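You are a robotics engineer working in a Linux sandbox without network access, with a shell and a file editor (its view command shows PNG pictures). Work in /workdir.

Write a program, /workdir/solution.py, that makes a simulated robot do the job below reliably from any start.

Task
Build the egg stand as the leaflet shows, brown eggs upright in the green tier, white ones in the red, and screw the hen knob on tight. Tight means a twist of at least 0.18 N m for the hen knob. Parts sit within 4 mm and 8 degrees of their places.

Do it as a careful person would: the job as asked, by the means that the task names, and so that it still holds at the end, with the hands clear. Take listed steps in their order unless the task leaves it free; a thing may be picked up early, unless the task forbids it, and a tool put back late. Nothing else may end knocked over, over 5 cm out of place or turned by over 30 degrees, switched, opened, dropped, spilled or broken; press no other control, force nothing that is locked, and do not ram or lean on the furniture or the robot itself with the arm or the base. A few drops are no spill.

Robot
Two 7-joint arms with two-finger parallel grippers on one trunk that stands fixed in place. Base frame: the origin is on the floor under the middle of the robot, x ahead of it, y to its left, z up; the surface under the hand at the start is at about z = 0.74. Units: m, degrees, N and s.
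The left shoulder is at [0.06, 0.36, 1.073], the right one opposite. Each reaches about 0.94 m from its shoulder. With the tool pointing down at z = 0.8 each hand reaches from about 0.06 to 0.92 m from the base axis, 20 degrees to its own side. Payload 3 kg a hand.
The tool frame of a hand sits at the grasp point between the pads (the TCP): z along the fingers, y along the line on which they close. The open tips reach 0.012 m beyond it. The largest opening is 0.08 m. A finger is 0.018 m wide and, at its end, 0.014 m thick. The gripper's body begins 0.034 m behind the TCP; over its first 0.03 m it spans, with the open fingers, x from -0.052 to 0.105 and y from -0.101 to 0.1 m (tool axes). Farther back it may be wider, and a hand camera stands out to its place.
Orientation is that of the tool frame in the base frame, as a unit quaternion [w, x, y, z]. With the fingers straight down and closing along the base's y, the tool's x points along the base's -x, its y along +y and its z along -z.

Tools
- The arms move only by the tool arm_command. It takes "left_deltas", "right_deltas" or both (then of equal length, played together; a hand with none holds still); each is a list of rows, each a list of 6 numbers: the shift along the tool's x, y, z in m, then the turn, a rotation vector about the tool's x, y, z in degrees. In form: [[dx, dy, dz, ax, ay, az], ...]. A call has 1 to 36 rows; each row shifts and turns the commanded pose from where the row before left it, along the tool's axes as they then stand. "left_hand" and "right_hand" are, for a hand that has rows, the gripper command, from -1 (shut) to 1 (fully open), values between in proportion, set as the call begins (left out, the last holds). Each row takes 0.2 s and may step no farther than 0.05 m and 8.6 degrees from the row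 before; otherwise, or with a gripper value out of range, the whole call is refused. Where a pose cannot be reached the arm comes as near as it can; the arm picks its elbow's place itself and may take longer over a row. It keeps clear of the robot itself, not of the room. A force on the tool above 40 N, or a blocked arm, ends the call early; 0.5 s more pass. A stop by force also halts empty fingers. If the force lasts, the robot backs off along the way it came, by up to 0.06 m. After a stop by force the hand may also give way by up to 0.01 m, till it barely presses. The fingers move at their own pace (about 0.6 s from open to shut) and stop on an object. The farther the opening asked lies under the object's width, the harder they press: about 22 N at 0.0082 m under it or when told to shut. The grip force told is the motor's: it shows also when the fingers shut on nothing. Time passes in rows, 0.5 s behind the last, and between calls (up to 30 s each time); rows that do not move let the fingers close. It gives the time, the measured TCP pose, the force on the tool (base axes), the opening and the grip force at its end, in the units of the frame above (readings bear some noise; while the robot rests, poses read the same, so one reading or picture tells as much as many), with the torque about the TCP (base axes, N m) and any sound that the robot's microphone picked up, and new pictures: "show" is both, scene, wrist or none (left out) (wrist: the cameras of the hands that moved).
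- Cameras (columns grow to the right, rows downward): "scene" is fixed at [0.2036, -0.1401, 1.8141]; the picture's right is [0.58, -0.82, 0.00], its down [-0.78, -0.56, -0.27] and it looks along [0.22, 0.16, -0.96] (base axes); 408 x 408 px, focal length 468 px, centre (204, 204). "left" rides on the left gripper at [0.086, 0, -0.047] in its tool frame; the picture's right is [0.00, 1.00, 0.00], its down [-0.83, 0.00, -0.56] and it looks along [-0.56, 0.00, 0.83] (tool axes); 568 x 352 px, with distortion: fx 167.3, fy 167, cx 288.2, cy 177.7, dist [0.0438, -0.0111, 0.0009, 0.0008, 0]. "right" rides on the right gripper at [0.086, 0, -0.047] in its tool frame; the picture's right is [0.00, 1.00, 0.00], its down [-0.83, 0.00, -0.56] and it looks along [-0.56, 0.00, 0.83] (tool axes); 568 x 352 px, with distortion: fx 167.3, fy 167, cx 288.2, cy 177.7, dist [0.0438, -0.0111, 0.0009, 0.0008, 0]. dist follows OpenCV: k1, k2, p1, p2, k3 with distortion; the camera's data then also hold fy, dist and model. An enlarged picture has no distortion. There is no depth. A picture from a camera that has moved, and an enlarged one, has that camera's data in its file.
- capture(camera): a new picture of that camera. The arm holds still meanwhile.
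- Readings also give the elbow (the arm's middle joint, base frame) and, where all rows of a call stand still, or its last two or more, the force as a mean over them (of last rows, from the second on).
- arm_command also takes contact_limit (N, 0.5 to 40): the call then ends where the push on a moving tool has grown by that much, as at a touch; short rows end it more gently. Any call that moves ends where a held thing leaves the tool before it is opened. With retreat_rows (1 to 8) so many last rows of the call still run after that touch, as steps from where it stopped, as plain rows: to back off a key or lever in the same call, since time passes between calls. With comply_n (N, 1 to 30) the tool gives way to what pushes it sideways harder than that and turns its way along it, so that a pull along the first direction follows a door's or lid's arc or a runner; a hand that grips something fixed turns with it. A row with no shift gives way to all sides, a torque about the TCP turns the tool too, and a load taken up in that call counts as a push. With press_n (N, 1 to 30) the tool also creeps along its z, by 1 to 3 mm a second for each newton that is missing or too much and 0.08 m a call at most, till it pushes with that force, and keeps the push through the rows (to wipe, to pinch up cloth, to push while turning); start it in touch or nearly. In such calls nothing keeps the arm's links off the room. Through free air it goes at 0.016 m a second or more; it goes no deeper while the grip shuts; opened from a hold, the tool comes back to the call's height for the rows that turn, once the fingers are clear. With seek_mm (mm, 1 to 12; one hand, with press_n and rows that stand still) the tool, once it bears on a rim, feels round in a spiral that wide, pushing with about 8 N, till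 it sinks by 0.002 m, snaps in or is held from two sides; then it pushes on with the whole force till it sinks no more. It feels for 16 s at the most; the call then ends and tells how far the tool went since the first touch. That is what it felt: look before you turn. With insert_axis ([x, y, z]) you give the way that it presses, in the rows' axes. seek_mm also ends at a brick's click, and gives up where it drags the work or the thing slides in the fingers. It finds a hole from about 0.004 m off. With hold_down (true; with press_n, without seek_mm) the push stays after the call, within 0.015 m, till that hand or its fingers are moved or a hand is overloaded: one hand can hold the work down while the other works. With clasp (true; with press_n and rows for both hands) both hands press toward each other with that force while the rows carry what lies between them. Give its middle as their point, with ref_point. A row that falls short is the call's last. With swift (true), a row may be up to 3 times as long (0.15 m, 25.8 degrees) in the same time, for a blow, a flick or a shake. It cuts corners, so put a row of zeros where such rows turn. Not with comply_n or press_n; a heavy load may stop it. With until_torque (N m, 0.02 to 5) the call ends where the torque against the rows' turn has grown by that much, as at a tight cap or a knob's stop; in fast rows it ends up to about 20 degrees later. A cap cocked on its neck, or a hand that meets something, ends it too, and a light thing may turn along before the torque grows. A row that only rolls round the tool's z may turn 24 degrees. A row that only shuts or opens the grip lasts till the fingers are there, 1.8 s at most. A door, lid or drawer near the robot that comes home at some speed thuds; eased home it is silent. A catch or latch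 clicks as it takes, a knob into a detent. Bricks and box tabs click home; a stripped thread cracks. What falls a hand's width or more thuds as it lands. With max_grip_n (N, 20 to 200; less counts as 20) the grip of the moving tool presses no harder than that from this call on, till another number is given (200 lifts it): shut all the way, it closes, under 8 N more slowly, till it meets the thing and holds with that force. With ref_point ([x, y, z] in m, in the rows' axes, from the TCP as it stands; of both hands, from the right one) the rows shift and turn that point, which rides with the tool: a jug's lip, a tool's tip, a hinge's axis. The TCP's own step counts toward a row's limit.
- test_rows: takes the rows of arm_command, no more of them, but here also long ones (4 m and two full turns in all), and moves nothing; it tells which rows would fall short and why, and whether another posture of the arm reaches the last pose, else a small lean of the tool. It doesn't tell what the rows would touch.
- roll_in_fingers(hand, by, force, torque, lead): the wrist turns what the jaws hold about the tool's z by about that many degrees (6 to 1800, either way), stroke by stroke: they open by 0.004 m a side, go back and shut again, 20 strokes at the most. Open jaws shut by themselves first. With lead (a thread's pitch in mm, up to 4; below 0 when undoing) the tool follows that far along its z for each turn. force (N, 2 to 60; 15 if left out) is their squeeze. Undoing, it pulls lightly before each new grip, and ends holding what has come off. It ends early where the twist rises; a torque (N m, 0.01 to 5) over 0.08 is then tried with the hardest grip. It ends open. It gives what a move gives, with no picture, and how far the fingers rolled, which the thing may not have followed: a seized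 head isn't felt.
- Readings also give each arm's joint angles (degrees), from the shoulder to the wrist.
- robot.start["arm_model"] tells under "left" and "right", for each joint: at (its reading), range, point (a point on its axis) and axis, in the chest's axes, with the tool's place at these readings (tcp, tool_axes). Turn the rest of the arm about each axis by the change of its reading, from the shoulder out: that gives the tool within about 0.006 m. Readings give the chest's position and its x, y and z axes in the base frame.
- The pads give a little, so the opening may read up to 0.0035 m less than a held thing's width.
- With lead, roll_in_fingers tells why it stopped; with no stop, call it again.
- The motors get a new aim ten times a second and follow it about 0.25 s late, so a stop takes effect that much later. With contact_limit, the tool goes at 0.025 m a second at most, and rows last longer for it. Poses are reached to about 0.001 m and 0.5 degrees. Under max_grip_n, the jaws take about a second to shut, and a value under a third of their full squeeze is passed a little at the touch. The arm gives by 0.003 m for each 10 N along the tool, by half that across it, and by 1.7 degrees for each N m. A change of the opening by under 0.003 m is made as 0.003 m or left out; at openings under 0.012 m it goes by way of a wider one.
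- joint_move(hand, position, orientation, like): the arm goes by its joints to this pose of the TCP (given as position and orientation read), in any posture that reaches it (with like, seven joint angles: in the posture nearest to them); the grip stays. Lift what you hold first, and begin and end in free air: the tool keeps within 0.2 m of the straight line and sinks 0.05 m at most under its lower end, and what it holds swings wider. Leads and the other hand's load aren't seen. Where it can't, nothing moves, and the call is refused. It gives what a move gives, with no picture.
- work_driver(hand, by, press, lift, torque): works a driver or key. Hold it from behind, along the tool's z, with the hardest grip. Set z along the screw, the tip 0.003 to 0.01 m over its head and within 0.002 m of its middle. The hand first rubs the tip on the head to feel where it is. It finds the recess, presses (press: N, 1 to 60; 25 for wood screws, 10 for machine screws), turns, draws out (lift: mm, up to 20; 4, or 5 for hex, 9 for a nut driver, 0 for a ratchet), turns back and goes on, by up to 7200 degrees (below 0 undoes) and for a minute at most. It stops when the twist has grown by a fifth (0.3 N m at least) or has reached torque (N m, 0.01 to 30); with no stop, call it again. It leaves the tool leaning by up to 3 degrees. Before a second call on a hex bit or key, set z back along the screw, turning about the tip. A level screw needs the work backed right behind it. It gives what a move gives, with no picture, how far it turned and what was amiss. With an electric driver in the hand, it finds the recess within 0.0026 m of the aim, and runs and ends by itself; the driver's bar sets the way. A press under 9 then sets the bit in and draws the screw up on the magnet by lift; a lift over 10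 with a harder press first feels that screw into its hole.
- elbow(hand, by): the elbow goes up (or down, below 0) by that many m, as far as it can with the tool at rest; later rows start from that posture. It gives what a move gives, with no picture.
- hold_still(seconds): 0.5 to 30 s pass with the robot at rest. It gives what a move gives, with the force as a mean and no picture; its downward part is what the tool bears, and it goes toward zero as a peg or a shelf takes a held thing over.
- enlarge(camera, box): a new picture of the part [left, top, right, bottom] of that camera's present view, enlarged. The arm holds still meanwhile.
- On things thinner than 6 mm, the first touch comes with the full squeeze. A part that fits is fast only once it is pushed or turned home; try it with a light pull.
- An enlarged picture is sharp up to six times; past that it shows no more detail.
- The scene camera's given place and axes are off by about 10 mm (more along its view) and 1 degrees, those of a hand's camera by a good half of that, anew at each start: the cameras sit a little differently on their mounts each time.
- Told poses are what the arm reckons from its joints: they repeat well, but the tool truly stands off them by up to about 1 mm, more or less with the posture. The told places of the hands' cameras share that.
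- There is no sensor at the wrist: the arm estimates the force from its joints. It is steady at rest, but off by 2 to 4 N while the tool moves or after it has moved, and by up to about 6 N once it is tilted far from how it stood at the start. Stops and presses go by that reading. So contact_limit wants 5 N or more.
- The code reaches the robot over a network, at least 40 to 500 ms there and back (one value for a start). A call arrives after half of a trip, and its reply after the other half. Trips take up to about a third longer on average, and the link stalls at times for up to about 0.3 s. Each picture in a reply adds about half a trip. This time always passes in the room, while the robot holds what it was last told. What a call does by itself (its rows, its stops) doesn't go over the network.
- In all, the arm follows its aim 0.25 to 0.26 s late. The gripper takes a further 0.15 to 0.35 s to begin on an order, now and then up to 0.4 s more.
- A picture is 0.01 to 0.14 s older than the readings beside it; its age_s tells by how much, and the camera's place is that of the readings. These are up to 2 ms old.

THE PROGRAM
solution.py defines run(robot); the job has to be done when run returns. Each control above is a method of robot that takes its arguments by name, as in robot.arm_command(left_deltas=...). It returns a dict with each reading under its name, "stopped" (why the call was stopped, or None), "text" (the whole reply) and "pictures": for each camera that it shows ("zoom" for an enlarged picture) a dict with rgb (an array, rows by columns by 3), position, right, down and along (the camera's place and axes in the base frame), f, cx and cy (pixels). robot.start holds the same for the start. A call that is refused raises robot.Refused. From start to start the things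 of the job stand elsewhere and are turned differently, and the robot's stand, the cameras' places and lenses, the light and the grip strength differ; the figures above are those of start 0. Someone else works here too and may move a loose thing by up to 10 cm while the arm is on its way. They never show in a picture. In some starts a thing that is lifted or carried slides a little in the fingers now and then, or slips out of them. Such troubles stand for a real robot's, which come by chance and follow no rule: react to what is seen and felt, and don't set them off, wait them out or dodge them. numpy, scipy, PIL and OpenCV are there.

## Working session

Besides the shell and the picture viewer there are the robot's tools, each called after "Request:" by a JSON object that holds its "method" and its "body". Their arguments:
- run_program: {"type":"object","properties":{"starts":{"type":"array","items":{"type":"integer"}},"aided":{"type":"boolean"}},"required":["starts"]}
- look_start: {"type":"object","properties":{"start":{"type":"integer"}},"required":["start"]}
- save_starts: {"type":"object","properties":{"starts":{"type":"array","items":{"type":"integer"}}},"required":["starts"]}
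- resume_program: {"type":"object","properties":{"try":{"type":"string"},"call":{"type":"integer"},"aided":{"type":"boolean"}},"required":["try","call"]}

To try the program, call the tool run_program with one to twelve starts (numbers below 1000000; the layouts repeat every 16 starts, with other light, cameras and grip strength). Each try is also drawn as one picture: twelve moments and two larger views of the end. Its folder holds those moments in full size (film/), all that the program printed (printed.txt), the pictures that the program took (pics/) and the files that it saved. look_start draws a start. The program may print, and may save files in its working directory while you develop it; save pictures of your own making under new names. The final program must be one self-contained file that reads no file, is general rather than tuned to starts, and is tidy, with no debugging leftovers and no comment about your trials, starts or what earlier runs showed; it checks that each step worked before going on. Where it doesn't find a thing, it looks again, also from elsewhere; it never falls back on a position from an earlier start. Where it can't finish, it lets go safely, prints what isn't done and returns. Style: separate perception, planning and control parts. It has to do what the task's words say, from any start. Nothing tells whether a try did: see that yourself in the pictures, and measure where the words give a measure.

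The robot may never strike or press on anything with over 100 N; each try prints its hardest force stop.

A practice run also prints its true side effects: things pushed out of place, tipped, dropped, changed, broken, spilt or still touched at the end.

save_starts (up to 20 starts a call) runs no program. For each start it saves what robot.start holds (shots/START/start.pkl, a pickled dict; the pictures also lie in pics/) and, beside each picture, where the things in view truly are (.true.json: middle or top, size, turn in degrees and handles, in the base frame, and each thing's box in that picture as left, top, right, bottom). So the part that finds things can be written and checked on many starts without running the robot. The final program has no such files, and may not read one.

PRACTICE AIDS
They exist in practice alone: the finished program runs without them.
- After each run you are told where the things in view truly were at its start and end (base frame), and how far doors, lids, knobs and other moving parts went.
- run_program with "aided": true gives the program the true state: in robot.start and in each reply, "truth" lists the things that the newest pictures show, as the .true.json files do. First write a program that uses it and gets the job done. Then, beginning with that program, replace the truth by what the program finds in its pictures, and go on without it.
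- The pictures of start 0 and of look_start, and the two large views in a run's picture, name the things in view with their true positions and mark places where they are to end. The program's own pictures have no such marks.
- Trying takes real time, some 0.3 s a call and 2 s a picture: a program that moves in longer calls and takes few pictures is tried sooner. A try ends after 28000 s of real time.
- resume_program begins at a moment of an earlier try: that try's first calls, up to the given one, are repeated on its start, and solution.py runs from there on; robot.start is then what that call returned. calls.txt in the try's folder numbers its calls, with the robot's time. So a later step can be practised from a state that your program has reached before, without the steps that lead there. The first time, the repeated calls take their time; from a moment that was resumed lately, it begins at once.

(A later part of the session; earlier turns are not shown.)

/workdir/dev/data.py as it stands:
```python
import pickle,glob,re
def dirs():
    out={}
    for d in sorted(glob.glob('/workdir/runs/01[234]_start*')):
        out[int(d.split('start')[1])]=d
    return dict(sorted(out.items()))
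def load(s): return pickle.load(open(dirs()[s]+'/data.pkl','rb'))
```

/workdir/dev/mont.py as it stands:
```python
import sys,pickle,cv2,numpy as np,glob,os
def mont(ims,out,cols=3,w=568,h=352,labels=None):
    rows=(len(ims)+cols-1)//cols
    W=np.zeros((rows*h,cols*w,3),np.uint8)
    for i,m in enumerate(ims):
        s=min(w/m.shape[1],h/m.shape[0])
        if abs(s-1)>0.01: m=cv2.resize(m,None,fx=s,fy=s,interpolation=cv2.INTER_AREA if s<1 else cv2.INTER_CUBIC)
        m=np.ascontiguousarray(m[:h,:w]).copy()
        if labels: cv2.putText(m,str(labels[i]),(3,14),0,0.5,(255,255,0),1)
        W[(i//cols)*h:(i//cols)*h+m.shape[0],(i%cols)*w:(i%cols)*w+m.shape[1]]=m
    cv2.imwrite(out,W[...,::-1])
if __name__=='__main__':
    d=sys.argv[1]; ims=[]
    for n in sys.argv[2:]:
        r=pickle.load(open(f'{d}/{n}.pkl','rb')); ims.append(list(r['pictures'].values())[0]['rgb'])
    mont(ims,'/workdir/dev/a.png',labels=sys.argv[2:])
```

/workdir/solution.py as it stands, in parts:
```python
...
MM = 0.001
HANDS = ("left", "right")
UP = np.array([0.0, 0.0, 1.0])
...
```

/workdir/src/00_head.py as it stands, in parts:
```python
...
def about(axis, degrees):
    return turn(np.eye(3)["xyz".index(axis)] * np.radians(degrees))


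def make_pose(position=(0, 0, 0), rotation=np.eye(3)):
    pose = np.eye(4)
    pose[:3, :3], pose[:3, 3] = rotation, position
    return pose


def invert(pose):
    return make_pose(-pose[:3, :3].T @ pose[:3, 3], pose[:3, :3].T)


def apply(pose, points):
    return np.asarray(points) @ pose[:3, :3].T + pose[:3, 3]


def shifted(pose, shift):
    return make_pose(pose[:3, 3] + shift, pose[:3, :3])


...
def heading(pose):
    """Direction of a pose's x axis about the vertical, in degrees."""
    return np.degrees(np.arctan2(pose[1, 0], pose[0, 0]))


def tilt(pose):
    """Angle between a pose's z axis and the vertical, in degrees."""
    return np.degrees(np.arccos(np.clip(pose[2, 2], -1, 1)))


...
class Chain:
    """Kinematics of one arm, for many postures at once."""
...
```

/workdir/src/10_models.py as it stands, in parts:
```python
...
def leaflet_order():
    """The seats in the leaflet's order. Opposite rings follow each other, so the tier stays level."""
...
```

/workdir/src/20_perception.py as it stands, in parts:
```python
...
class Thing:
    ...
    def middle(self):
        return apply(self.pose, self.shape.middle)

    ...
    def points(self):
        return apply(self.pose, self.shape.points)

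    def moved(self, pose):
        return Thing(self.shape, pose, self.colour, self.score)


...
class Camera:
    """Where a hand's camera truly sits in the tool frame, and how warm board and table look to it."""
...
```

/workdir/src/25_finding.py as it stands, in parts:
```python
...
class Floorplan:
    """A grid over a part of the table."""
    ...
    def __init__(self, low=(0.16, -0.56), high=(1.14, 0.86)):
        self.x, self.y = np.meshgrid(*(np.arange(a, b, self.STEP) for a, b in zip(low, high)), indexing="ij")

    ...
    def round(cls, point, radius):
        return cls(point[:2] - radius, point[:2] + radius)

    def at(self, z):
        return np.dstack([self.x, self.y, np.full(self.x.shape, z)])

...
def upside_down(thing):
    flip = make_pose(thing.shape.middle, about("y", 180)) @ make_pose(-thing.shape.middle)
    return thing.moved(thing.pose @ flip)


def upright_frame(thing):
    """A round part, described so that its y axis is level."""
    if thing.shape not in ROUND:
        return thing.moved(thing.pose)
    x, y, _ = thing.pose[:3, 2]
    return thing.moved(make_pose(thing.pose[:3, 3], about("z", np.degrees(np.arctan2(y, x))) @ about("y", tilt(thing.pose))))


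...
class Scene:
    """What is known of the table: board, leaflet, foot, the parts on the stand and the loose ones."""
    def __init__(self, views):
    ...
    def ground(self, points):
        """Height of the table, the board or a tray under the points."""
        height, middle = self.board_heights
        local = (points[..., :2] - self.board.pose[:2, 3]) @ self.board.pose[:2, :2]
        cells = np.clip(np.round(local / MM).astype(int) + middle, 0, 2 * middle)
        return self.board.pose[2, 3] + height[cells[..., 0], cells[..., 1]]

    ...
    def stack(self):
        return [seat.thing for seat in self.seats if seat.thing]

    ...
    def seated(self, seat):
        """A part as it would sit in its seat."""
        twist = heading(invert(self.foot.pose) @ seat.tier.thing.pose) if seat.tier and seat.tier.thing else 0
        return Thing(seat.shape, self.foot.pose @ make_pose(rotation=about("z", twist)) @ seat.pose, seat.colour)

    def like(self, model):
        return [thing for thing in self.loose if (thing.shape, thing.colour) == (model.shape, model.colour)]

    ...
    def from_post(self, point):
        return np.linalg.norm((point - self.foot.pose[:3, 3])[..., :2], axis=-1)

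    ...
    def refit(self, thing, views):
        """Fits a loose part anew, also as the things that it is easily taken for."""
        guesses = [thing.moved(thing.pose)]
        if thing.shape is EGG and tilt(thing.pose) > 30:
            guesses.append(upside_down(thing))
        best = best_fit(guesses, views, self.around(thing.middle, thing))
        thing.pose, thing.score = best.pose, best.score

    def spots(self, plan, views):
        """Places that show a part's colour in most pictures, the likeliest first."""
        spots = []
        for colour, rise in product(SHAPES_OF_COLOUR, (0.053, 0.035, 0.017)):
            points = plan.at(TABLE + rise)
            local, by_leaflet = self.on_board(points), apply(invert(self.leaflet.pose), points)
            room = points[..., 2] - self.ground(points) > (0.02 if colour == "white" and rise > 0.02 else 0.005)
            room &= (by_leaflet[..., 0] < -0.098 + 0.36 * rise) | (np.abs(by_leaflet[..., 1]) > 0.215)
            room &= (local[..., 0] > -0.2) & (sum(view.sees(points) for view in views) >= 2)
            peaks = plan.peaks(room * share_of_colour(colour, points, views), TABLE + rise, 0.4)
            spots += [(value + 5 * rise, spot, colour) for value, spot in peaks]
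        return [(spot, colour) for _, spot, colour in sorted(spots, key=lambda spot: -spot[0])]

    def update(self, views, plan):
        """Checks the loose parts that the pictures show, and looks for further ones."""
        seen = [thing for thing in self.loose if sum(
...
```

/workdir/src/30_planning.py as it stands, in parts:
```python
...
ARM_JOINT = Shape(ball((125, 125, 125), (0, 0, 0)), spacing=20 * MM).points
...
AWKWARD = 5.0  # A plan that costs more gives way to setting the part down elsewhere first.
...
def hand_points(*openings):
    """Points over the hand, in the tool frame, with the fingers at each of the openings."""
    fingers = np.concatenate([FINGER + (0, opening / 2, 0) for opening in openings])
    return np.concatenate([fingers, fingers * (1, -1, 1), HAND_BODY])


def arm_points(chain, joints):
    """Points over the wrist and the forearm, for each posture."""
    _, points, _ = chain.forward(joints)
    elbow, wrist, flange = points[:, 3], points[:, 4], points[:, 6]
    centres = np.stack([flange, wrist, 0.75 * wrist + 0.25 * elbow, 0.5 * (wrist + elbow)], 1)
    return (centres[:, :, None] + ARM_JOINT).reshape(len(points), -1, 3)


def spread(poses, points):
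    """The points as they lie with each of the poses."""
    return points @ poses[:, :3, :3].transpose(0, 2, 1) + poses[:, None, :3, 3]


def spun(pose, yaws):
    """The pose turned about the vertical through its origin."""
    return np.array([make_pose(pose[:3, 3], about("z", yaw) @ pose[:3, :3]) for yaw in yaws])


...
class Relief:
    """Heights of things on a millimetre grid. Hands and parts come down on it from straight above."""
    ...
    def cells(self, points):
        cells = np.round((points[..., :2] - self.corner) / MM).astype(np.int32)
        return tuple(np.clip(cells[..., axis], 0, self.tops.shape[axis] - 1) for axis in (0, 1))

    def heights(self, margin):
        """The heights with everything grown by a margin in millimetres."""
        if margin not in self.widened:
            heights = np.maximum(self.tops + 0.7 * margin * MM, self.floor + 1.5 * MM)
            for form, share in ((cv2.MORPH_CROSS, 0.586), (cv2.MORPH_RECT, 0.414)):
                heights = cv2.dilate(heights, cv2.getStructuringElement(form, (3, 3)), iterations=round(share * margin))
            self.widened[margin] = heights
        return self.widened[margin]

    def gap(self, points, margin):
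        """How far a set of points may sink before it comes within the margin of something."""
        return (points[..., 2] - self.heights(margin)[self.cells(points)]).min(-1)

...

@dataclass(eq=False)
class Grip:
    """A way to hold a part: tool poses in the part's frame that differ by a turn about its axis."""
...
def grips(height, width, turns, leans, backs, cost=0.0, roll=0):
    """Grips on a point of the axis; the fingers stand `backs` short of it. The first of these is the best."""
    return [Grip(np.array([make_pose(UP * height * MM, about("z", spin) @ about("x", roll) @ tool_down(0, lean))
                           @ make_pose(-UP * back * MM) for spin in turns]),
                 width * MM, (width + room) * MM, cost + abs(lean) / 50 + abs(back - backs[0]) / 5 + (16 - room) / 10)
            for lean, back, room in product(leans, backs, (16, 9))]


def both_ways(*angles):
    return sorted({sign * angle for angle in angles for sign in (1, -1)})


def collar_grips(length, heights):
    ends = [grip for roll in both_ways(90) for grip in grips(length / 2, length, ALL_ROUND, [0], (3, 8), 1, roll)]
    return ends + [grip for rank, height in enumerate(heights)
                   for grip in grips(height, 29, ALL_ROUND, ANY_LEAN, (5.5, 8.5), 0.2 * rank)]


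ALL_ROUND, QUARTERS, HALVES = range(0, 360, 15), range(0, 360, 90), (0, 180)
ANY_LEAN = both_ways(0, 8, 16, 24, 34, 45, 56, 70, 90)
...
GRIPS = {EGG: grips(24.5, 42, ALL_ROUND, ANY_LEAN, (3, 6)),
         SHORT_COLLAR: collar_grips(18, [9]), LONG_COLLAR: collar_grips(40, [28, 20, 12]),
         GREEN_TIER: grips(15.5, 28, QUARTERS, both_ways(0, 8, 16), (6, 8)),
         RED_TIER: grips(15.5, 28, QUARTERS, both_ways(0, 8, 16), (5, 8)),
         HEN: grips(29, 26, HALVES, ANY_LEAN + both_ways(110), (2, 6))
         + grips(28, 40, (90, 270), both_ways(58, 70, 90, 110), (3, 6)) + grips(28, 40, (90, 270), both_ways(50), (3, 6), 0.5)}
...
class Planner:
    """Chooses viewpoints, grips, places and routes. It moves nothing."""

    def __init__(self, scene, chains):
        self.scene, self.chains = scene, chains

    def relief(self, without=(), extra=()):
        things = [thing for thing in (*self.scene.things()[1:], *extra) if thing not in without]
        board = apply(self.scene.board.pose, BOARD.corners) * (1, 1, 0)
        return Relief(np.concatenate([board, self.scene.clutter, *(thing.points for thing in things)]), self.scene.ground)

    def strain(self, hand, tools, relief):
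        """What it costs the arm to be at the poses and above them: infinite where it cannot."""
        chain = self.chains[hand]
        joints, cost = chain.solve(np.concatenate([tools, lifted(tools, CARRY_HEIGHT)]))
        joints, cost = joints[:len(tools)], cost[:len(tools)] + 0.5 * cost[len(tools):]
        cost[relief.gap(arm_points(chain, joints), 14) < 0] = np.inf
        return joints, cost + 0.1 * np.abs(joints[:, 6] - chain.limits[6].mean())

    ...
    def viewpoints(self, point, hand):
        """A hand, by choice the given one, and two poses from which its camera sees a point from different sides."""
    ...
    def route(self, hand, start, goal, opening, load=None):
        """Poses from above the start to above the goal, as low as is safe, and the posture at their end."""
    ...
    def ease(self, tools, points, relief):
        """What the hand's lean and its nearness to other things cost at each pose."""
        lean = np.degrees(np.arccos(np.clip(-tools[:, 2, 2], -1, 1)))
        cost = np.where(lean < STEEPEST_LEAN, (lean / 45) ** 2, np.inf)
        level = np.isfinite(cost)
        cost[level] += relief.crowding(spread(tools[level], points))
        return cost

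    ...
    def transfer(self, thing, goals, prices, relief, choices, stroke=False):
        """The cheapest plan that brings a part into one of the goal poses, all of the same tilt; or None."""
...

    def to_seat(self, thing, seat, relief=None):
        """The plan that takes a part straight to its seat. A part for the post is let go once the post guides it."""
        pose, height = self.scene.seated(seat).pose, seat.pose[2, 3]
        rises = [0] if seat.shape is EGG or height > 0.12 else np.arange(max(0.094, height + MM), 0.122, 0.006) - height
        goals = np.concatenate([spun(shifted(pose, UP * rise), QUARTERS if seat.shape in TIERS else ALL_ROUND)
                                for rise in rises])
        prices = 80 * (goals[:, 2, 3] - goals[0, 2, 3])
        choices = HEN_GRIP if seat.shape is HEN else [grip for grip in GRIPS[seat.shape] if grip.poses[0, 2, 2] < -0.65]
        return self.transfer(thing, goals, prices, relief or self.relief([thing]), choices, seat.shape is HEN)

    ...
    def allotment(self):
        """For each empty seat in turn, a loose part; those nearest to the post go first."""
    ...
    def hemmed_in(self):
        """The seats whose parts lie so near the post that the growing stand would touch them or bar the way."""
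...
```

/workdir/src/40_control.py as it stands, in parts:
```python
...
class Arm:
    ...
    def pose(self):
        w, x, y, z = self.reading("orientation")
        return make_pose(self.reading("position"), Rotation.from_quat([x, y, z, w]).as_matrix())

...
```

```bash
cd /workdir && cat >> dev/lib.py <<'EOF'
def scene_of(s):
    A={**pickle.load(open('/workdir/dev/scenesa.pkl','rb')),**pickle.load(open('/workdir/dev/scenesb.pkl','rb'))}[s]
    S=Scene.__new__(Scene); S.seats=leaflet_order(); S.board=Thing(BOARD,A['board']); S.foot=Thing(FOOT,A['foot']); S.leaflet=Thing(LEAFLET,A['leaflet']); S.clutter=A['clutter']
    S.cameras=[Camera(m,1.5*MM,b,t) for m,b,t in A['cams']]; S.loose=[Thing(globals()[n],p,c,1) for n,p,c in A['loose']]
    st=pickle.load(open('/workdir/shots/1/start.pkl','rb'))
    chest=make_pose(st["chest position"], np.array(st["chest axes"]).T)
    return S,{h:Chain(st['arm_model'][h],chest) for h in HANDS}
def lean_of(T): return np.degrees(np.arccos(-T[2,2]))
def desc(p): return f"{p.hand[0]} {p.cost:.1f} w{p.width*1000:.0f}/{p.opening*1000:.0f} L{lean_of(p.thing.pose@p.grip):.0f}>{lean_of(p.goal@p.grip):.0f}"
EOF
cat > dev/simplan.py <<'EOF'
from lib import *
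for s in map(int,sys.argv[1:]):
    S,ch=scene_of(s); P=Planner(S,ch); t0=time.time(); log=[]
    def routes(p):
        a=p.thing.pose@p.grip; b=p.goal@p.grip
        r,_=P.route(p.hand,shifted(a,UP*0.03),shifted(b,UP*0.03),p.width,Thing(p.thing.shape,invert(p.grip)))
        return ' NOROUTE' if r is None else ''
    def aside(thing,seat,why):
        p=P.aside(thing,seat)
        if not p: log.append(f'{why} NOASIDE {seat.name} {thing.middle.round(2)} t{tilt(thing.pose):.0f}'); return False
        S.loose.remove(thing); log.append(f'{why}:{seat.name} t{tilt(thing.pose):.0f}>{tilt(p.goal):.0f} '+desc(p)+routes(p)); S.loose.append(thing.moved(p.goal)); return True
    n=0
    for seat in S.seats:
        while not seat.thing and n<30:
            n+=1
            if seat.shape is not EGG and any(aside(t,se,'hem') for se,t in P.hemmed_in()): continue
            thing=P.allotment()[seat]
            if P.viewpoints(thing.middle,'left')[0] is None: log.append('NOVIEW')
            p=P.to_seat(thing,seat)
            if (not p or p.cost>AWKWARD) and aside(thing,seat,'awk' if p else 'none'): continue
            if not p: log.append('STUCK '+seat.name); S.loose.remove(thing); seat.thing=S.seated(seat); break
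            S.loose.remove(thing); r=routes(p)
            if p.cost>2.5 or r or lean_of(p.goal@p.grip)>17: log.append(seat.name+' '+desc(p)+r)
            seat.thing=S.seated(seat)
    print(s%16,'%.0fs'%(time.time()-t0),n,' | '.join(log),flush=True)
EOF
export OMP_NUM_THREADS=1; cd dev; timeout 560 python simplan.py 0 17 18 19 20 21 22 23 > o1.txt 2>&1 & timeout 560 python simplan.py 24 25 26 27 28 29 30 31 > o2.txt 2>&1; wait; cat o1.txt o2.txt
```

```text
0 23s 30 hem:hen knob t90>90 r 3.9 w40/56 L6>6 | lower short collar r 2.6 w29/45 L0>0 | red tier r 2.6 w28/44 L16>16 | none:hen knob t90>90 r 2.9 w40/56 L6>6 | none:hen knob t90>90 r 2.9 w40/56 L6>6 | none:hen knob t90>90 r 2.9 w40/56 L6>6 | none:hen knob t90>90 r 2.9 w40/56 L6>6 | none:hen knob t90>90 r 2.9 w40/56 L6>6 | none:hen knob t90>90 r 2.9 w40/56 L6>6 | none:hen knob t90>90 r 2.9 w40/56 L6>6 | none:hen knob t90>90 r 2.9 w40/56 L6>6 | none:hen knob t90>90 r 2.9 w40/56 L6>6 | none:hen knob t90>90 r 2.9 w40/56 L6>6 | none:hen knob t90>90 r 2.9 w40/56 L6>6 | none:hen knob t90>90 r 2.9 w40/56 L6>6 | none:hen knob t90>90 r 2.9 w40/56 L6>6 | none:hen knob t90>90 r 2.9 w40/56 L6>6 | none:hen knob t90>90 r 2.9 w40/56 L6>6 | none:hen knob t90>90 r 2.9 w40/56 L6>6
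1 69s 30 hem:hen knob t91>91 l 3.7 w40/56 L4>4 | hem:hen knob t91>91 l 3.2 w40/56 L4>4 | hem:hen knob t91>91 l 3.2 w40/56 L4>4 | hem:hen knob t91>91 l 3.2 w40/56 L4>4 | hem:hen knob t91>91 l 3.2 w40/56 L4>4 | hem:hen knob t91>91 l 3.2 w40/56 L4>4 | hem:hen knob t91>91 l 3.2 w40/56 L4>4 | hem:hen knob t91>91 l 3.2 w40/56 L4>4 | hem:hen knob t91>91 l 3.2 w40/56 L4>4 | hem:hen knob t91>91 l 3.2 w40/56 L4>4 | hem:hen knob t91>91 l 3.2 w40/56 L4>4 | hem:hen knob t91>91 l 3.2 w40/56 L4>4 | hem:hen knob t91>91 l 3.2 w40/56 L4>4 | hem:hen knob t91>91 l 3.2 w40/56 L4>4 | hem:hen knob t91>91 l 3.2 w40/56 L4>4 | hem:hen knob t91>91 l 3.2 w40/56 L4>4 | hem:hen knob t91>91 l 3.2 w40/56 L4>4 | hem:hen knob t91>91 l 3.2 w40/56 L4>4 | hem:hen knob t91>91 l 3.2 w40/56 L4>4 | hem:hen knob t91>91 l 3.2 w40/56 L4>4 | hem:hen knob t91>91 l 3.2 w40/56 L4>4 | hem:hen knob t91>91 l 3.2 w40/56 L4>4 | hem:hen knob t91>91 l 3.2 w40/56 L4>4 | hem:hen knob t91>91 l 3.2 w40/56 L4>4 | hem:hen knob t91>91 l 3.2 w40/56 L4>4 | hem:hen knob t91>91 l 3.2 w40/56 L4>4 | hem:hen knob t91>91 l 3.2 w40/56 L4>4 | hem:hen knob t91>91 l 3.2 w40/56 L4>4 | hem:hen knob t91>91 l 3.2 w40/56 L4>4 | hem:hen knob t91>91 l 3.2 w40/56 L4>4
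2 13s 14 lower short collar r 2.9 w29/45 L0>0
3 43s 17 hem:long collar t90>90 l 3.4 w29/45 L0>0 | hem:long collar t90>0 l 7.0 w29/45 L34>56 | hem:white egg t0>0 l 0.8 w42/58 L0>0 | hem NOASIDE hen knob [0.52 0.16 0.76] t89 | lower short collar l 2.9 w29/45 L0>0 | hem NOASIDE hen knob [0.52 0.16 0.76] t89 | hem NOASIDE hen knob [0.52 0.16 0.76] t89 | hem NOASIDE hen knob [0.52 0.16 0.76] t89 | none NOASIDE hen knob [0.52 0.16 0.76] t89 | STUCK hen knob
4 22s 14 hem NOASIDE hen knob [ 0.44 -0.02  0.76] t87 | lower short collar r 2.6 w29/45 L0>0 | hem NOASIDE hen knob [ 0.44 -0.02  0.76] t87 | none NOASIDE brown egg [ 0.69 -0.06  0.76] t85 | STUCK brown egg | hem NOASIDE hen knob [ 0.44 -0.02  0.76] t87 | none NOASIDE long collar [ 0.66 -0.    0.75] t90 | STUCK long collar | hem NOASIDE hen knob [ 0.44 -0.02  0.76] t87 | red tier r 2.7 w28/44 L16>16 | none NOASIDE hen knob [ 0.44 -0.02  0.76] t87 | STUCK hen knob
5 19s 16 hem:hen knob t92>92 r 2.8 w40/56 L2>2 | lower short collar l 2.6 w29/45 L0>0 | none NOASIDE brown egg [ 0.81 -0.2   0.76] t104 | STUCK brown egg | none:hen knob t92>0 l 5.0 w40/56 L34>58
6 26s 17 hem:long collar t90>0 l 10.3 w29/45 L45>45 | hem:hen knob t90>90 r 3.3 w40/56 L6>6 | lower short collar l 2.8 w29/45 L0>0 | none:hen knob t90>0 l 5.3 w40/56 L32>58
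7 36s 18 hem:long collar t59>59 l 4.7 w29/45 L17>17 | hem:hen knob t90>90 l 4.1 w40/56 L4>4 | lower short collar l 2.6 w29/45 L0>0 | long collar l 2.5 w29/45 L35>24 | none:hen knob t90>90 l 2.5 w40/56 L4>4 | none:hen knob t90>0 l 5.3 w40/56 L32>58
8 25s 30 hem:hen knob t88>88 l 5.5 w40/56 L6>6 | lower short collar l 3.4 w29/45 L16>16 | long collar l 1.9 w29/45 L24>24 | upper short collar r 3.2 w29/45 L21>16 | none:hen knob t88>88 l 2.8 w40/56 L19>19 | none:hen knob t88>88 l 2.7 w40/56 L19>19 | none:hen knob t88>88 l 2.7 w40/56 L19>19 | none:hen knob t88>88 l 2.7 w40/56 L19>19 | none:hen knob t88>88 l 2.7 w40/56 L19>19 | none:hen knob t88>88 l 2.7 w40/56 L19>19 | none:hen knob t88>88 l 2.7 w40/56 L19>19 | none:hen knob t88>88 l 2.7 w40/56 L19>19 | none:hen knob t88>88 l 2.7 w40/56 L19>19 | none:hen knob t88>88 l 2.7 w40/56 L19>19 | none:hen knob t88>88 l 2.7 w40/56 L19>19 | none:hen knob t88>88 l 2.7 w40/56 L19>19 | none:hen knob t88>88 l 2.7 w40/56 L19>19 | none:hen knob t88>88 l 2.7 w40/56 L19>19 | none:hen knob t88>88 l 2.7 w40/56 L19>19 | none:hen knob t88>88 l 2.7 w40/56 L19>19
9 27s 30 hem:white egg t0>0 r 0.8 w42/58 L0>0 | hem:hen knob t87>87 l 4.3 w40/56 L4>4 | lower short collar r 2.6 w29/45 L0>0 | red tier l 2.7 w28/44 L16>16 | none:hen knob t87>87 l 2.3 w40/56 L4>4 | none:hen knob t87>87 l 2.3 w40/56 L4>4 | none:hen knob t87>87 l 2.3 w40/56 L4>4 | none:hen knob t87>87 l 2.3 w40/56 L4>4 | none:hen knob t87>87 l 2.3 w40/56 L4>4 | none:hen knob t87>87 l 2.3 w40/56 L4>4 | none:hen knob t87>87 l 2.3 w40/56 L4>4 | none:hen knob t87>87 l 2.3 w40/56 L4>4 | none:hen knob t87>87 l 2.3 w40/56 L4>4 | none:hen knob t87>87 l 2.3 w40/56 L4>4 | none:hen knob t87>87 l 2.3 w40/56 L4>4 | none:hen knob t87>87 l 2.3 w40/56 L4>4 | none:hen knob t87>87 l 2.3 w40/56 L4>4 | none:hen knob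 t87>87 l 2.3 w40/56 L4>4 | none:hen knob t87>87 l 2.3 w40/56 L4>4
10 16s 14 hem NOASIDE hen knob [0.45 0.08 0.76] t89 | lower short collar r 2.6 w29/45 L0>0 | hem NOASIDE hen knob [0.45 0.08 0.76] t89 | hem NOASIDE hen knob [0.45 0.08 0.76] t89 | hem NOASIDE hen knob [0.45 0.08 0.76] t89 | none NOASIDE hen knob [0.45 0.08 0.76] t89 | STUCK hen knob
11 30s 30 hem:long collar t90>90 l 4.5 w29/45 L20>20 | lower short collar l 2.9 w29/45 L8>8 | long collar l 4.1 w29/45 L45>45 | none:hen knob t90>90 l 3.2 w40/56 L6>6 | none:hen knob t90>90 l 2.9 w40/56 L6>6 | none:hen knob t90>90 l 2.9 w40/56 L6>6 | none:hen knob t90>90 l 2.9 w40/56 L6>6 | none:hen knob t90>90 l 2.9 w40/56 L6>6 | none:hen knob t90>90 l 2.9 w40/56 L6>6 | none:hen knob t90>90 l 2.9 w40/56 L6>6 | none:hen knob t90>90 l 2.9 w40/56 L6>6 | none:hen knob t90>90 l 2.9 w40/56 L6>6 | none:hen knob t90>90 l 2.9 w40/56 L6>6 | none:hen knob t90>90 l 2.9 w40/56 L6>6 | none:hen knob t90>90 l 2.9 w40/56 L6>6 | none:hen knob t90>90 l 2.9 w40/56 L6>6 | none:hen knob t90>90 l 2.9 w40/56 L6>6 | none:hen knob t90>90 l 2.9 w40/56 L6>6 | none:hen knob t90>90 l 2.9 w40/56 L6>6
12 15s 15 hem:brown egg t0>0 l 2.4 w42/58 L0>0 | hem NOASIDE hen knob [0.67 0.2  0.76] t88 | lower short collar r 4.8 w29/45 L22>16 | hem NOASIDE hen knob [0.67 0.2  0.76] t88 | hem NOASIDE hen knob [0.67 0.2  0.76] t88 | hem NOASIDE hen knob [0.67 0.2  0.76] t88 | none NOASIDE hen knob [0.67 0.2  0.76] t88 | STUCK hen knob
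13 13s 14 hem NOASIDE hen knob [0.79 0.14 0.76] t88 | lower short collar l 2.9 w29/45 L8>8 | hem NOASIDE hen knob [0.79 0.14 0.76] t88 | hem NOASIDE hen knob [0.79 0.14 0.76] t88 | hem NOASIDE hen knob [0.79 0.14 0.76] t88 | none NOASIDE hen knob [0.79 0.14 0.76] t88 | STUCK hen knob
14 35s 30 hem:hen knob t90>90 l 5.2 w40/49 L20>20 | hem:hen knob t90>90 r 3.5 w40/56 L4>4 | hem:hen knob t90>90 r 3.4 w40/56 L4>4 | hem:hen knob t90>90 r 3.4 w40/56 L4>4 | hem:hen knob t90>90 r 3.4 w40/56 L4>4 | hem:hen knob t90>90 r 3.4 w40/56 L4>4 | hem:hen knob t90>90 r 3.4 w40/56 L4>4 | hem:hen knob t90>90 r 3.4 w40/56 L4>4 | hem:hen knob t90>90 r 3.4 w40/56 L4>4 | hem:hen knob t90>90 r 3.4 w40/56 L4>4 | hem:hen knob t90>90 r 3.4 w40/56 L4>4 | hem:hen knob t90>90 r 3.4 w40/56 L4>4 | hem:hen knob t90>90 r 3.4 w40/56 L4>4 | hem:hen knob t90>90 r 3.4 w40/56 L4>4 | hem:hen knob t90>90 r 3.4 w40/56 L4>4 | hem:hen knob t90>90 r 3.4 w40/56 L4>4 | hem:hen knob t90>90 r 3.4 w40/56 L4>4 | hem:hen knob t90>90 r 3.4 w40/56 L4>4 | hem:hen knob t90>90 r 3.4 w40/56 L4>4 | hem:hen knob t90>90 r 3.4 w40/56 L4>4 | hem:hen knob t90>90 r 3.4 w40/56 L4>4 | hem:hen knob t90>90 r 3.4 w40/56 L4>4 | hem:hen knob t90>90 r 3.4 w40/56 L4>4 | hem:hen knob t90>90 r 3.4 w40/56 L4>4 | hem:hen knob t90>90 r 3.4 w40/56 L4>4 | hem:hen knob t90>90 r 3.4 w40/56 L4>4 | hem:hen knob t90>90 r 3.4 w40/56 L4>4 | hem:hen knob t90>90 r 3.4 w40/56 L4>4 | hem:hen knob t90>90 r 3.4 w40/56 L4>4 | hem:hen knob t90>90 r 3.4 w40/56 L4>4
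15 36s 30 hem:long collar t0>0 l 2.2 w29/45 L0>0 | hem:white egg t0>0 l 2.0 w42/58 L0>0 | hem:hen knob t89>89 l 6.1 w40/56 L5>5 | lower short collar l 3.3 w29/45 L8>8 | upper short collar l 3.2 w29/45 L8>8 | none:hen knob t89>89 l 3.4 w40/56 L5>5 | none:hen knob t89>89 l 2.8 w40/56 L5>5 | none:hen knob t89>89 l 2.8 w40/56 L5>5 | none:hen knob t89>89 l 2.8 w40/56 L5>5 | none:hen knob t89>89 l 2.8 w40/56 L5>5 | none:hen knob t89>89 l 2.8 w40/56 L5>5 | none:hen knob t89>89 l 2.8 w40/56 L5>5 | none:hen knob t89>89 l 2.8 w40/56 L5>5 | none:hen knob t89>89 l 2.8 w40/56 L5>5 | none:hen knob t89>89 l 2.8 w40/56 L5>5 | none:hen knob t89>89 l 2.8 w40/56 L5>5 | none:hen knob t89>89 l 2.8 w40/56 L5>5 | none:hen knob t89>89 l 2.8 w40/56 L5>5 | none:hen knob t89>89 l 2.8 w40/56 L5>5
```

```bash
cd /workdir && python - <<'EOF'
p='/workdir/src/30_planning.py'; s=open(p).read()
s=s.replace('''    elbow, wrist, flange = points[:, 3], points[:, 4], points[:, 6]
    centres = np.stack([flange, wrist, 0.75 * wrist + 0.25 * elbow, 0.5 * (wrist + elbow)], 1)
''','''    centres = np.stack([points[:, 4] + share * (points[:, 3] - points[:, 4]) for share in (0, 0.2, 0.4)], 1)
''')
open(p,'w').write(s)
EOF
cat > dev/t11.py <<'EOF'
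from lib import *
for s in map(int,sys.argv[1:]):
    S,ch=scene_of(s); P=Planner(S,ch); hen=S.like(S.seats[-1])[0]
    print('layout',s%16,'hen',hen.pose[:3,3],'x',hen.pose[:3,0],'z',hen.pose[:3,2],'low',(hen.points[:,2]-S.ground(hen.points)).min()*1000,'post %.3f'%S.from_post(hen.middle))
    for full in (0,1):
        if full:
            for se in S.seats[:-1]: se.thing=S.seated(se)
            S.loose=[hen]
        R=P.relief([hen]); own=Relief(hen.points); row=[]
        for g in GRIPS[HEN]:
            if g.opening-g.width<0.01: continue
            picks=hen.pose@g.poses; c=P.ease(picks,hand_points(g.opening,g.width),R); o=own.gap(spread(picks,hand_points(g.opening)),2)
            for i in range(2):
                if lean_of(picks[i])<62:
                    gp=[R.gap(apply(picks[i],hand_points(g.opening,g.width)),3)*1000,o[i]*1000]
                    if min(gp)>-1: row.append(f"w{g.width*1000:.0f} b{lean_of(g.poses[i]):.0f} L{lean_of(picks[i]):.0f} c{c[i]:.1f} {gp[0]:.0f}/{gp[1]:.0f} "+'/'.join('%.1f'%P.strain(h,picks[i:i+1],R)[1][0] for h in HANDS))
        print(' ',full,row)
EOF
cd dev; python t11.py 0 19 20 26 28 29
```

```text
layout 0 hen [ 0.39 -0.01  0.76] x [-0.99  0.01 -0.11] z [0.01 1.   0.01] low 0.961676926914401 post 0.203
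  0 ['w40 b90 L6 cinf -1/22 inf/0.6', 'w40 b90 L6 c0.0 2/25 inf/0.5', 'w40 b70 L21 cinf -0/27 inf/0.1', 'w40 b90 L6 cinf -1/22 0.7/inf', 'w40 b90 L6 c0.0 2/25 0.7/inf', 'w40 b110 L21 cinf -0/18 0.1/inf']
  1 ['w40 b110 L21 cinf -0/18 inf/1.1', 'w40 b90 L6 cinf -1/22 inf/0.6', 'w40 b90 L6 c0.0 2/25 inf/0.5', 'w40 b70 L21 cinf -0/27 inf/0.1', 'w40 b70 L21 cinf -0/27 1.1/inf', 'w40 b90 L6 cinf -1/22 0.7/inf', 'w40 b90 L6 c0.0 2/25 0.7/inf', 'w40 b110 L21 cinf -0/18 0.1/inf']
layout 3 hen [0.53 0.13 0.76] x [-0.95 -0.25 -0.18] z [-0.25  0.97  0.01] low -0.7302161984245048 post 0.130
  0 []
  1 []
layout 4 hen [ 0.47 -0.03  0.76] x [-0.34 -0.94  0.07] z [-0.94  0.34  0.05] low -0.07578435519206561 post 0.173
  0 []
  1 []
layout 10 hen [0.48 0.08 0.76] x [ 0.08 -0.98 -0.16] z [-1.   -0.08  0.02] low -1.629172206493168 post 0.145
  0 []
  1 []
layout 12 hen [0.67 0.17 0.76] x [-0.97 -0.18 -0.17] z [-0.19  0.98  0.03] low 0.8966410420810922 post 0.140
  0 ['w40 b90 L10 cinf -0/25 inf/1.3', 'w40 b90 L10 cinf -0/25 0.0/inf']
  1 []
layout 13 hen [0.79 0.11 0.76] x [ 0.96 -0.22 -0.15] z [0.23 0.97 0.04] low -1.0297394760643286 post 0.165
  0 []
  1 []
```

```bash
cd /workdir && python - <<'EOF'
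p='/workdir/src/30_planning.py'; s=open(p).read()
old=s[s.index('ALL_ROUND, QUARTERS'):s.index('@dataclass(eq=False)\nclass Plan:')]
new='''ALL_ROUND, QUARTERS = range(0, 360, 15), range(0, 360, 90)
FLANKS, CHEST_AND_TAIL = ([way + skew for way in ways for skew in both_ways(0, 6, 12)] for ways in ((0, 180), (90, 270)))
ANY_LEAN = both_ways(0, 8, 16, 24, 34, 45, 56, 70, 90)
HEN_GRIP = grips(29, 26, (0, 180), [0], [2])[0]
GRIPS = {EGG: grips(24.5, 42, ALL_ROUND, ANY_LEAN, (3, 6)),
         SHORT_COLLAR: collar_grips(18, [9]), LONG_COLLAR: collar_grips(40, [28, 20, 12]),
         GREEN_TIER: grips(15.5, 28, QUARTERS, both_ways(0, 10), (6, 8)),
         RED_TIER: grips(15.5, 28, QUARTERS, both_ways(0, 10), (5, 8)),
         HEN: [*grips(29, 26, FLANKS, ANY_LEAN + both_ways(110), (2, 6)),
               *grips(24.5, 40, CHEST_AND_TAIL, both_ways(46), (6, 8)),
               *grips(26.5, 40, CHEST_AND_TAIL, both_ways(57), (5, 7.5)),
               *grips(28, 40, CHEST_AND_TAIL, both_ways(72, 90, 110), (4, 7))]}


'''
s=s.replace(old,new)
s=s.replace('self.floor + 1.5 * MM','self.floor + MM')
old=s[s.index('    def __init__(self, scene, chains):'):s.index('    def strain(self, hand')]
new='''    def __init__(self, scene, chains, gone=(), added=()):
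        self.scene, self.chains, self.gone, self.added = scene, chains, gone, added

    def relief(self, without=None):
        things = [thing for thing in (*self.scene.things(without)[1:], *self.added) if thing not in self.gone]
        board = apply(self.scene.board.pose, BOARD.corners) * (1, 1, 0)
        return Relief(np.concatenate([board, self.scene.clutter, *(thing.points for thing in things)]), self.scene.ground)

'''
s=s.replace(old,new)
old=s[s.index('    def to_seat('):]
new='''    def to_seat(self, thing, seat, relief):
        """The plan that takes a part straight to its seat. A part for the post is let go once the post guides it."""
        pose, height = self.scene.seated(seat).pose, seat.pose[2, 3]
        rises = [0] if seat.shape is EGG or height > 0.12 else np.arange(max(0.094, height + MM), 0.122, 0.006) - height
        goals = np.concatenate([spun(shifted(pose, UP * rise), QUARTERS if seat.shape in TIERS else ALL_ROUND)
                                for rise in rises])
        prices = 40 * (goals[:, 2, 3] - goals[0, 2, 3])
        choices = [HEN_GRIP] if seat.shape is HEN else [grip for grip in GRIPS[seat.shape] if grip.poses[0, 2, 2] < -0.65]
        return self.transfer(thing, goals, prices, relief, choices, seat.shape is HEN)

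    def free_spots(self, thing, seat, relief):
        """Open places on the board, with their prices, from which an upright part could go to its seat."""
        scene, later = self.scene, self.foreseen(seat).relief(thing)
        spots = apply(scene.board.pose, Floorplan((-0.124, -0.352), (0.125, 0.353)).at(0)[::4, ::4].reshape(-1, 3))
        bare = relief.heights(3) < scene.board.pose[2, 3] + 4 * MM
        room = cv2.distanceTransform(bare.astype(np.uint8), cv2.DIST_L2, 5)[relief.cells(spots)] * MM - thing.shape.radius
        prices = 15 * np.clip(0.06 - room, 0, None) + 12 * np.clip(0.2 - scene.from_post(spots), 0, None)
        prices += np.linalg.norm(spots - thing.middle, axis=1)
        prices[(room < 0.008) | (scene.from_post(spots) < 0.11 + thing.shape.radius)] = np.inf
        found = []
        while np.isfinite(prices.min()) and len(found) < 16:
            spot, price = spots[np.argmin(prices)], prices.min()
            prices[np.linalg.norm(spots - spot, axis=1) < 0.04] = np.inf
            onward = self.to_seat(thing.moved(make_pose(spot)), seat, later)
            if onward and onward.cost < AWKWARD - 1:
                found.append((spot, price + 0.5 * onward.cost))
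        return found

    def raising(self, shape, poses, relief):
        """What it would cost to take a lying part from each of the poses with a grip that can stand it up."""
        best = np.full(len(poses), np.inf)
        for grip in GRIPS[shape]:
            if abs(grip.poses[0, 2, 2] + 0.7) < 0.02 and grip.opening > grip.width + 0.01:
                slant = np.abs((poses[0] @ grip.poses)[:, 2, 1]) + ((poses[0] @ grip.poses)[:, 2, 2] > -0.5)
                tools = poses @ grip.poses[np.argmin(slant)]
                cost = self.ease(tools, hand_points(grip.opening), relief)
                free = np.isfinite(cost)
                cost[free] += np.min([self.strain(hand, tools[free], relief)[1] for hand in HANDS], 0)
                best = np.minimum(best, cost)
        return best

    def aside(self, thing, seat, relief):
        """The plan that sets a part down where it is easy to take: upright, or failing that as it lies."""
        spots, yaws = self.free_spots(thing, seat, relief), range(0, 360, 30)
        if not spots:
            return None

        def rests(rotation):
            body = thing.shape.corners @ rotation.T
            offset = make_pose(-body.mean(0) * (1, 1, 0) - UP * body[:, 2].min(), rotation)
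            return np.concatenate([spun(make_pose(spot), yaws) @ offset for spot, _ in spots])

        prices = np.repeat([price for _, price in spots], len(yaws))
        plan = self.transfer(thing, rests(np.eye(3)), prices, relief, GRIPS[thing.shape])
        if tilt(thing.pose) > 45 and (not plan or plan.cost > 2 * AWKWARD):
            goals = rests(upright_frame(thing).pose[:3, :3])
            prices += self.raising(thing.shape, goals, self.foreseen(seat).relief(thing))
            lying = self.transfer(thing, goals, prices, relief, GRIPS[thing.shape])
            plan = min(filter(None, (plan, lying)), key=lambda plan: plan.cost, default=None)
        return plan

    def next_move(self, thing, seat):
        """The next plan that brings a part nearer to its seat, and whether it ends there."""
        relief = self.relief(thing)
        direct = self.to_seat(thing, seat, relief)
        detour = None if direct and direct.cost < AWKWARD else self.aside(thing, seat, relief)
        return (detour, False) if detour and (not direct or detour.cost < direct.cost + 2) else (direct, True)

    # ---- looking ahead

    def allotment(self):
        """For each empty seat in turn, a loose part; those nearest to the post go first."""
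        scene, allotted = self.scene, {}
        for seat in scene.seats:
            spare = [thing for thing in scene.like(seat) if thing not in allotted.values()]
            if spare and not seat.thing:
                allotted[seat] = min(spare, key=lambda thing: np.linalg.norm(thing.middle - scene.seated(seat).middle)
                                     + 10 * scene.from_post(thing.middle))
        return allotted

    def foreseen(self, seat):
        """A planner for the table as it will be when a seat's turn comes."""
        earlier = [other for other in self.scene.seats[:self.scene.seats.index(seat)] if not other.thing]
        allotted = self.allotment()
        return Planner(self.scene, self.chains, [allotted.get(other) for other in earlier],
                       [self.scene.seated(other) for other in earlier])

    def hemmed_in(self, thing, seat):
        """Whether a part lies so near the post that the growing stand would touch it or bar the way to it."""
        later = self.foreseen(seat)
        wide = [part.points for part in later.added if part.shape in (EGG, *TIERS)]
        if not wide or not 0.09 < self.scene.from_post(thing.middle) < 0.22:
            return False
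        tall = thing.points[:, 2].max() > self.scene.board.pose[2, 3] + 0.04
        if Relief(np.concatenate(wide)).gap(thing.points, 22 if tall else 6) < 0:
            return True
        plan, direct = later.next_move(thing, seat)
        return not plan or plan.cost > AWKWARD * (1 if direct else 2)
'''
s=s.replace(old,new)
open(p,'w').write(s)
p='/workdir/src/25_finding.py'; s=open(p).read()
s=s.replace('''        thing.pose, thing.score = best.pose, best.score

''','''        thing.pose, thing.score = best.pose, best.score
        self.settle(thing)

    def settle(self, thing):
        """Takes out the small errors of a part that must be bearing on the ground."""
        if thing.shape in COLLARS and tilt(thing.pose) > 90:
            thing.pose = upside_down(thing).pose
        base = thing.pose[:3, 3]
        if tilt(thing.pose) < 4 and base[2] < self.ground(base) + 3 * MM:
            level = about("z", heading(thing.pose))
            thing.pose = make_pose(thing.middle - level @ thing.shape.middle, level)
        points = thing.points
        gap = (points[:, 2] - self.ground(points)).min()
        if abs(gap) < 2.5 * MM and np.ptp(self.ground(points)) < MM:
            thing.pose = shifted(thing.pose, -UP * gap)

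''')
open(p,'w').write(s)
EOF
cat > dev/simplan.py <<'EOF'
from lib import *
for s in map(int,sys.argv[1:]):
    S,ch=scene_of(s); P=Planner(S,ch); t0=time.time(); log=[]
    for t in S.loose: S.settle(t)
    def routes(p):
        a=p.thing.pose@p.grip; b=p.goal@p.grip
        r,_=P.route(p.hand,shifted(a,UP*0.03),shifted(b,UP*0.03),p.width,Thing(p.thing.shape,invert(p.grip)))
        return ' NOROUTE' if r is None else ''
    def aside(thing,seat,why,p):
        if not p: log.append(f'{why} NOASIDE {seat.name}'); return False
        S.loose.remove(thing); log.append(f'{why}:{seat.name} t{tilt(thing.pose):.0f}>{tilt(p.goal):.0f} '+desc(p)+routes(p)); S.loose.append(thing.moved(p.goal)); return True
    n=0
    for seat in S.seats:
        while not seat.thing and n<19:
            n+=1
            if seat.shape is not EGG and any(aside(t,se,'hem',P.aside(t,se,P.relief(t))) for se,t in P.allotment().items() if P.hemmed_in(t,se)): continue
            thing=P.allotment()[seat]
            if P.viewpoints(thing.middle,'left')[0] is None: log.append('NOVIEW')
            p,direct=P.next_move(thing,seat)
            if not direct and aside(thing,seat,'via',p): continue
            if not p: log.append('STUCK '+seat.name); S.loose.remove(thing); seat.thing=S.seated(seat); break
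            S.loose.remove(thing); r=routes(p)
            if p.cost>3.5 or r or lean_of(p.goal@p.grip)>17: log.append(seat.name+' '+desc(p)+r)
            seat.thing=S.seated(seat)
    print(s%16,'%.0fs'%(time.time()-t0),n,' | '.join(dict.fromkeys(log))[:420],flush=True)
EOF
cat > dev/sp.sh <<'EOF'
export OMP_NUM_THREADS=1; cd /workdir/dev; timeout 560 python simplan.py 0 17 18 19 20 21 22 23 > o1.txt 2>&1 & timeout 560 python simplan.py 24 25 26 27 28 29 30 31 > o2.txt 2>&1; wait; cat o1.txt o2.txt
EOF
bash dev/sp.sh
```

```text
Traceback (most recent call last):
  File "/workdir/dev/simplan.py", line 16, in <module>
    if seat.shape is not EGG and any(aside(t,se,'hem',P.aside(t,se,P.relief(t))) for se,t in P.allotment().items() if P.hemmed_in(t,se)): continue
                                 ~~~^^^^^^^^^^^^^^^^^^^^^^^^^^^^^^^^^^^^^^^^^^^^^^^^^^^^^^^^^^^^^^^^^^^^^^^^^^^^^^^^^^^^^^^^^^^^^^^^^^^^
  File "/workdir/dev/simplan.py", line 16, in <genexpr>
    if seat.shape is not EGG and any(aside(t,se,'hem',P.aside(t,se,P.relief(t))) for se,t in P.allotment().items() if P.hemmed_in(t,se)): continue
                                                                                                                      ~~~~~~~~~~~^^^^^^
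  File "30_planning", line 363, in hemmed_in
  File "30_planning", line 332, in next_move
  File "30_planning", line 323, in aside
  File "30_planning", line 304, in raising
  File "30_planning", line 162, in strain
  File "30_planning", line 38, in arm_points
    return im
           ^^
ValueError: cannot reshape array of size 0 into shape (0,newaxis,3)
Traceback (most recent call last):
  File "/workdir/dev/simplan.py", line 16, in <module>
    if seat.shape is not EGG and any(aside(t,se,'hem',P.aside(t,se,P.relief(t))) for se,t in P.allotment().items() if P.hemmed_in(t,se)): continue
                                 ~~~^^^^^^^^^^^^^^^^^^^^^^^^^^^^^^^^^^^^^^^^^^^^^^^^^^^^^^^^^^^^^^^^^^^^^^^^^^^^^^^^^^^^^^^^^^^^^^^^^^^^
  File "/workdir/dev/simplan.py", line 16, in <genexpr>
    if seat.shape is not EGG and any(aside(t,se,'hem',P.aside(t,se,P.relief(t))) for se,t in P.allotment().items() if P.hemmed_in(t,se)): continue
                                                      ~~~~~~~^^^^^^^^^^^^^^^^^^
  File "30_planning", line 323, in aside
  File "30_planning", line 304, in raising
  File "30_planning", line 162, in strain
  File "30_planning", line 38, in arm_points
    return im
           ^^
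ValueError: cannot reshape array of size 0 into shape (0,newaxis,3)
```

```bash
cd /workdir && python - <<'EOF'
p='/workdir/src/30_planning.py'; s=open(p).read()
s=s.replace('''    centres = np.stack([points[:, 4] + share * (points[:, 3] - points[:, 4]) for share in (0, 0.2, 0.4)], 1)
    return (centres[:, :, None] + ARM_JOINT).reshape(len(points), -1, 3)''','''    elbow, wrist = points[:, 3, None], points[:, 4, None]
    return np.concatenate([wrist + share * (elbow - wrist) + ARM_JOINT for share in (0, 0.2, 0.4)], 1)''')
open(p,'w').write(s)
EOF
bash dev/sp.sh
```

```text
0 17s 17 via:hen knob t90>90 r 3.2 w40/56 L6>6 | via:hen knob t90>90 r 3.0 w40/56 L18>18 | via:hen knob t90>0 l 5.1 w40/56 L33>57
1 14s 16 via:hen knob t91>91 r 3.3 w40/56 L2>2 | via:hen knob t91>0 l 4.3 w40/56 L34>57
2 9s 14 
3 58s 17 hem:white egg t0>0 l 0.9 w42/58 L0>0 | hem:hen knob t89>0 l 4.6 w40/56 L32>57 | via:long collar t90>90 l 3.5 w29/45 L0>0 | long collar l 3.9 w29/45 L45>45
4 27s 15 hem NOASIDE hen knob | STUCK brown egg | via:long collar t90>90 l 4.7 w29/45 L0>0 | long collar l 3.8 w29/45 L45>45 | STUCK hen knob
5 18s 16 STUCK brown egg | via:hen knob t92>92 r 4.4 w40/56 L18>18 | via:hen knob t92>0 l 5.8 w40/56 L35>57
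6 35s 17 via:long collar t90>90 l 4.4 w29/45 L0>0 | long collar l 3.7 w29/45 L45>45 | via:hen knob t90>90 r 3.3 w40/56 L0>0 | via:hen knob t90>0 l 4.5 w40/56 L33>57
7 55s 19 hem:hen knob t90>90 r 4.2 w40/56 L2>2 | via:long collar t59>59 l 3.7 w29/45 L17>17 | long collar l 2.2 w29/45 L35>24 | via:hen knob t90>90 l 3.4 w40/56 L18>18 | via:hen knob t90>90 l 3.0 w40/56 L18>18 | via:hen knob t90>90 l 2.9 w40/56 L18>18
8 23s 19 hem:hen knob t88>88 l 4.6 w40/56 L7>7 | upper short collar r 3.2 w29/45 L13>24 | via:hen knob t88>88 l 3.1 w40/56 L2>2 | via:hen knob t88>88 l 2.8 w40/56 L16>16
9 22s 19 hem:white egg t0>0 r 0.6 w42/58 L0>0 | via:hen knob t87>87 l 4.3 w40/56 L31>31 | via:hen knob t87>87 l 2.8 w40/56 L16>16
10 16s 14 hem NOASIDE hen knob | STUCK hen knob
11 37s 19 via:long collar t90>90 l 4.8 w29/45 L0>0 | long collar l 3.9 w29/45 L45>45 | via:hen knob t90>90 l 3.2 w40/56 L18>18
12 17s 17 hem:brown egg t0>0 l 1.4 w42/58 L0>0 | lower short collar r 4.0 w29/45 L22>16 | via:hen knob t88>88 l 4.2 w40/56 L22>22 | via:hen knob t88>0 l 3.7 w40/56 L31>57
13 17s 14 hem NOASIDE hen knob | STUCK hen knob
14 14s 19 hem:hen knob t90>90 l 5.0 w40/56 L33>33 | via:hen knob t90>90 l 3.0 w40/56 L18>18
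15 24s 19 hem:white egg t0>0 r 1.2 w42/58 L0>0 | via:hen knob t89>89 l 4.4 w40/56 L1>1 | via:hen knob t89>89 l 2.9 w40/56 L18>18
```

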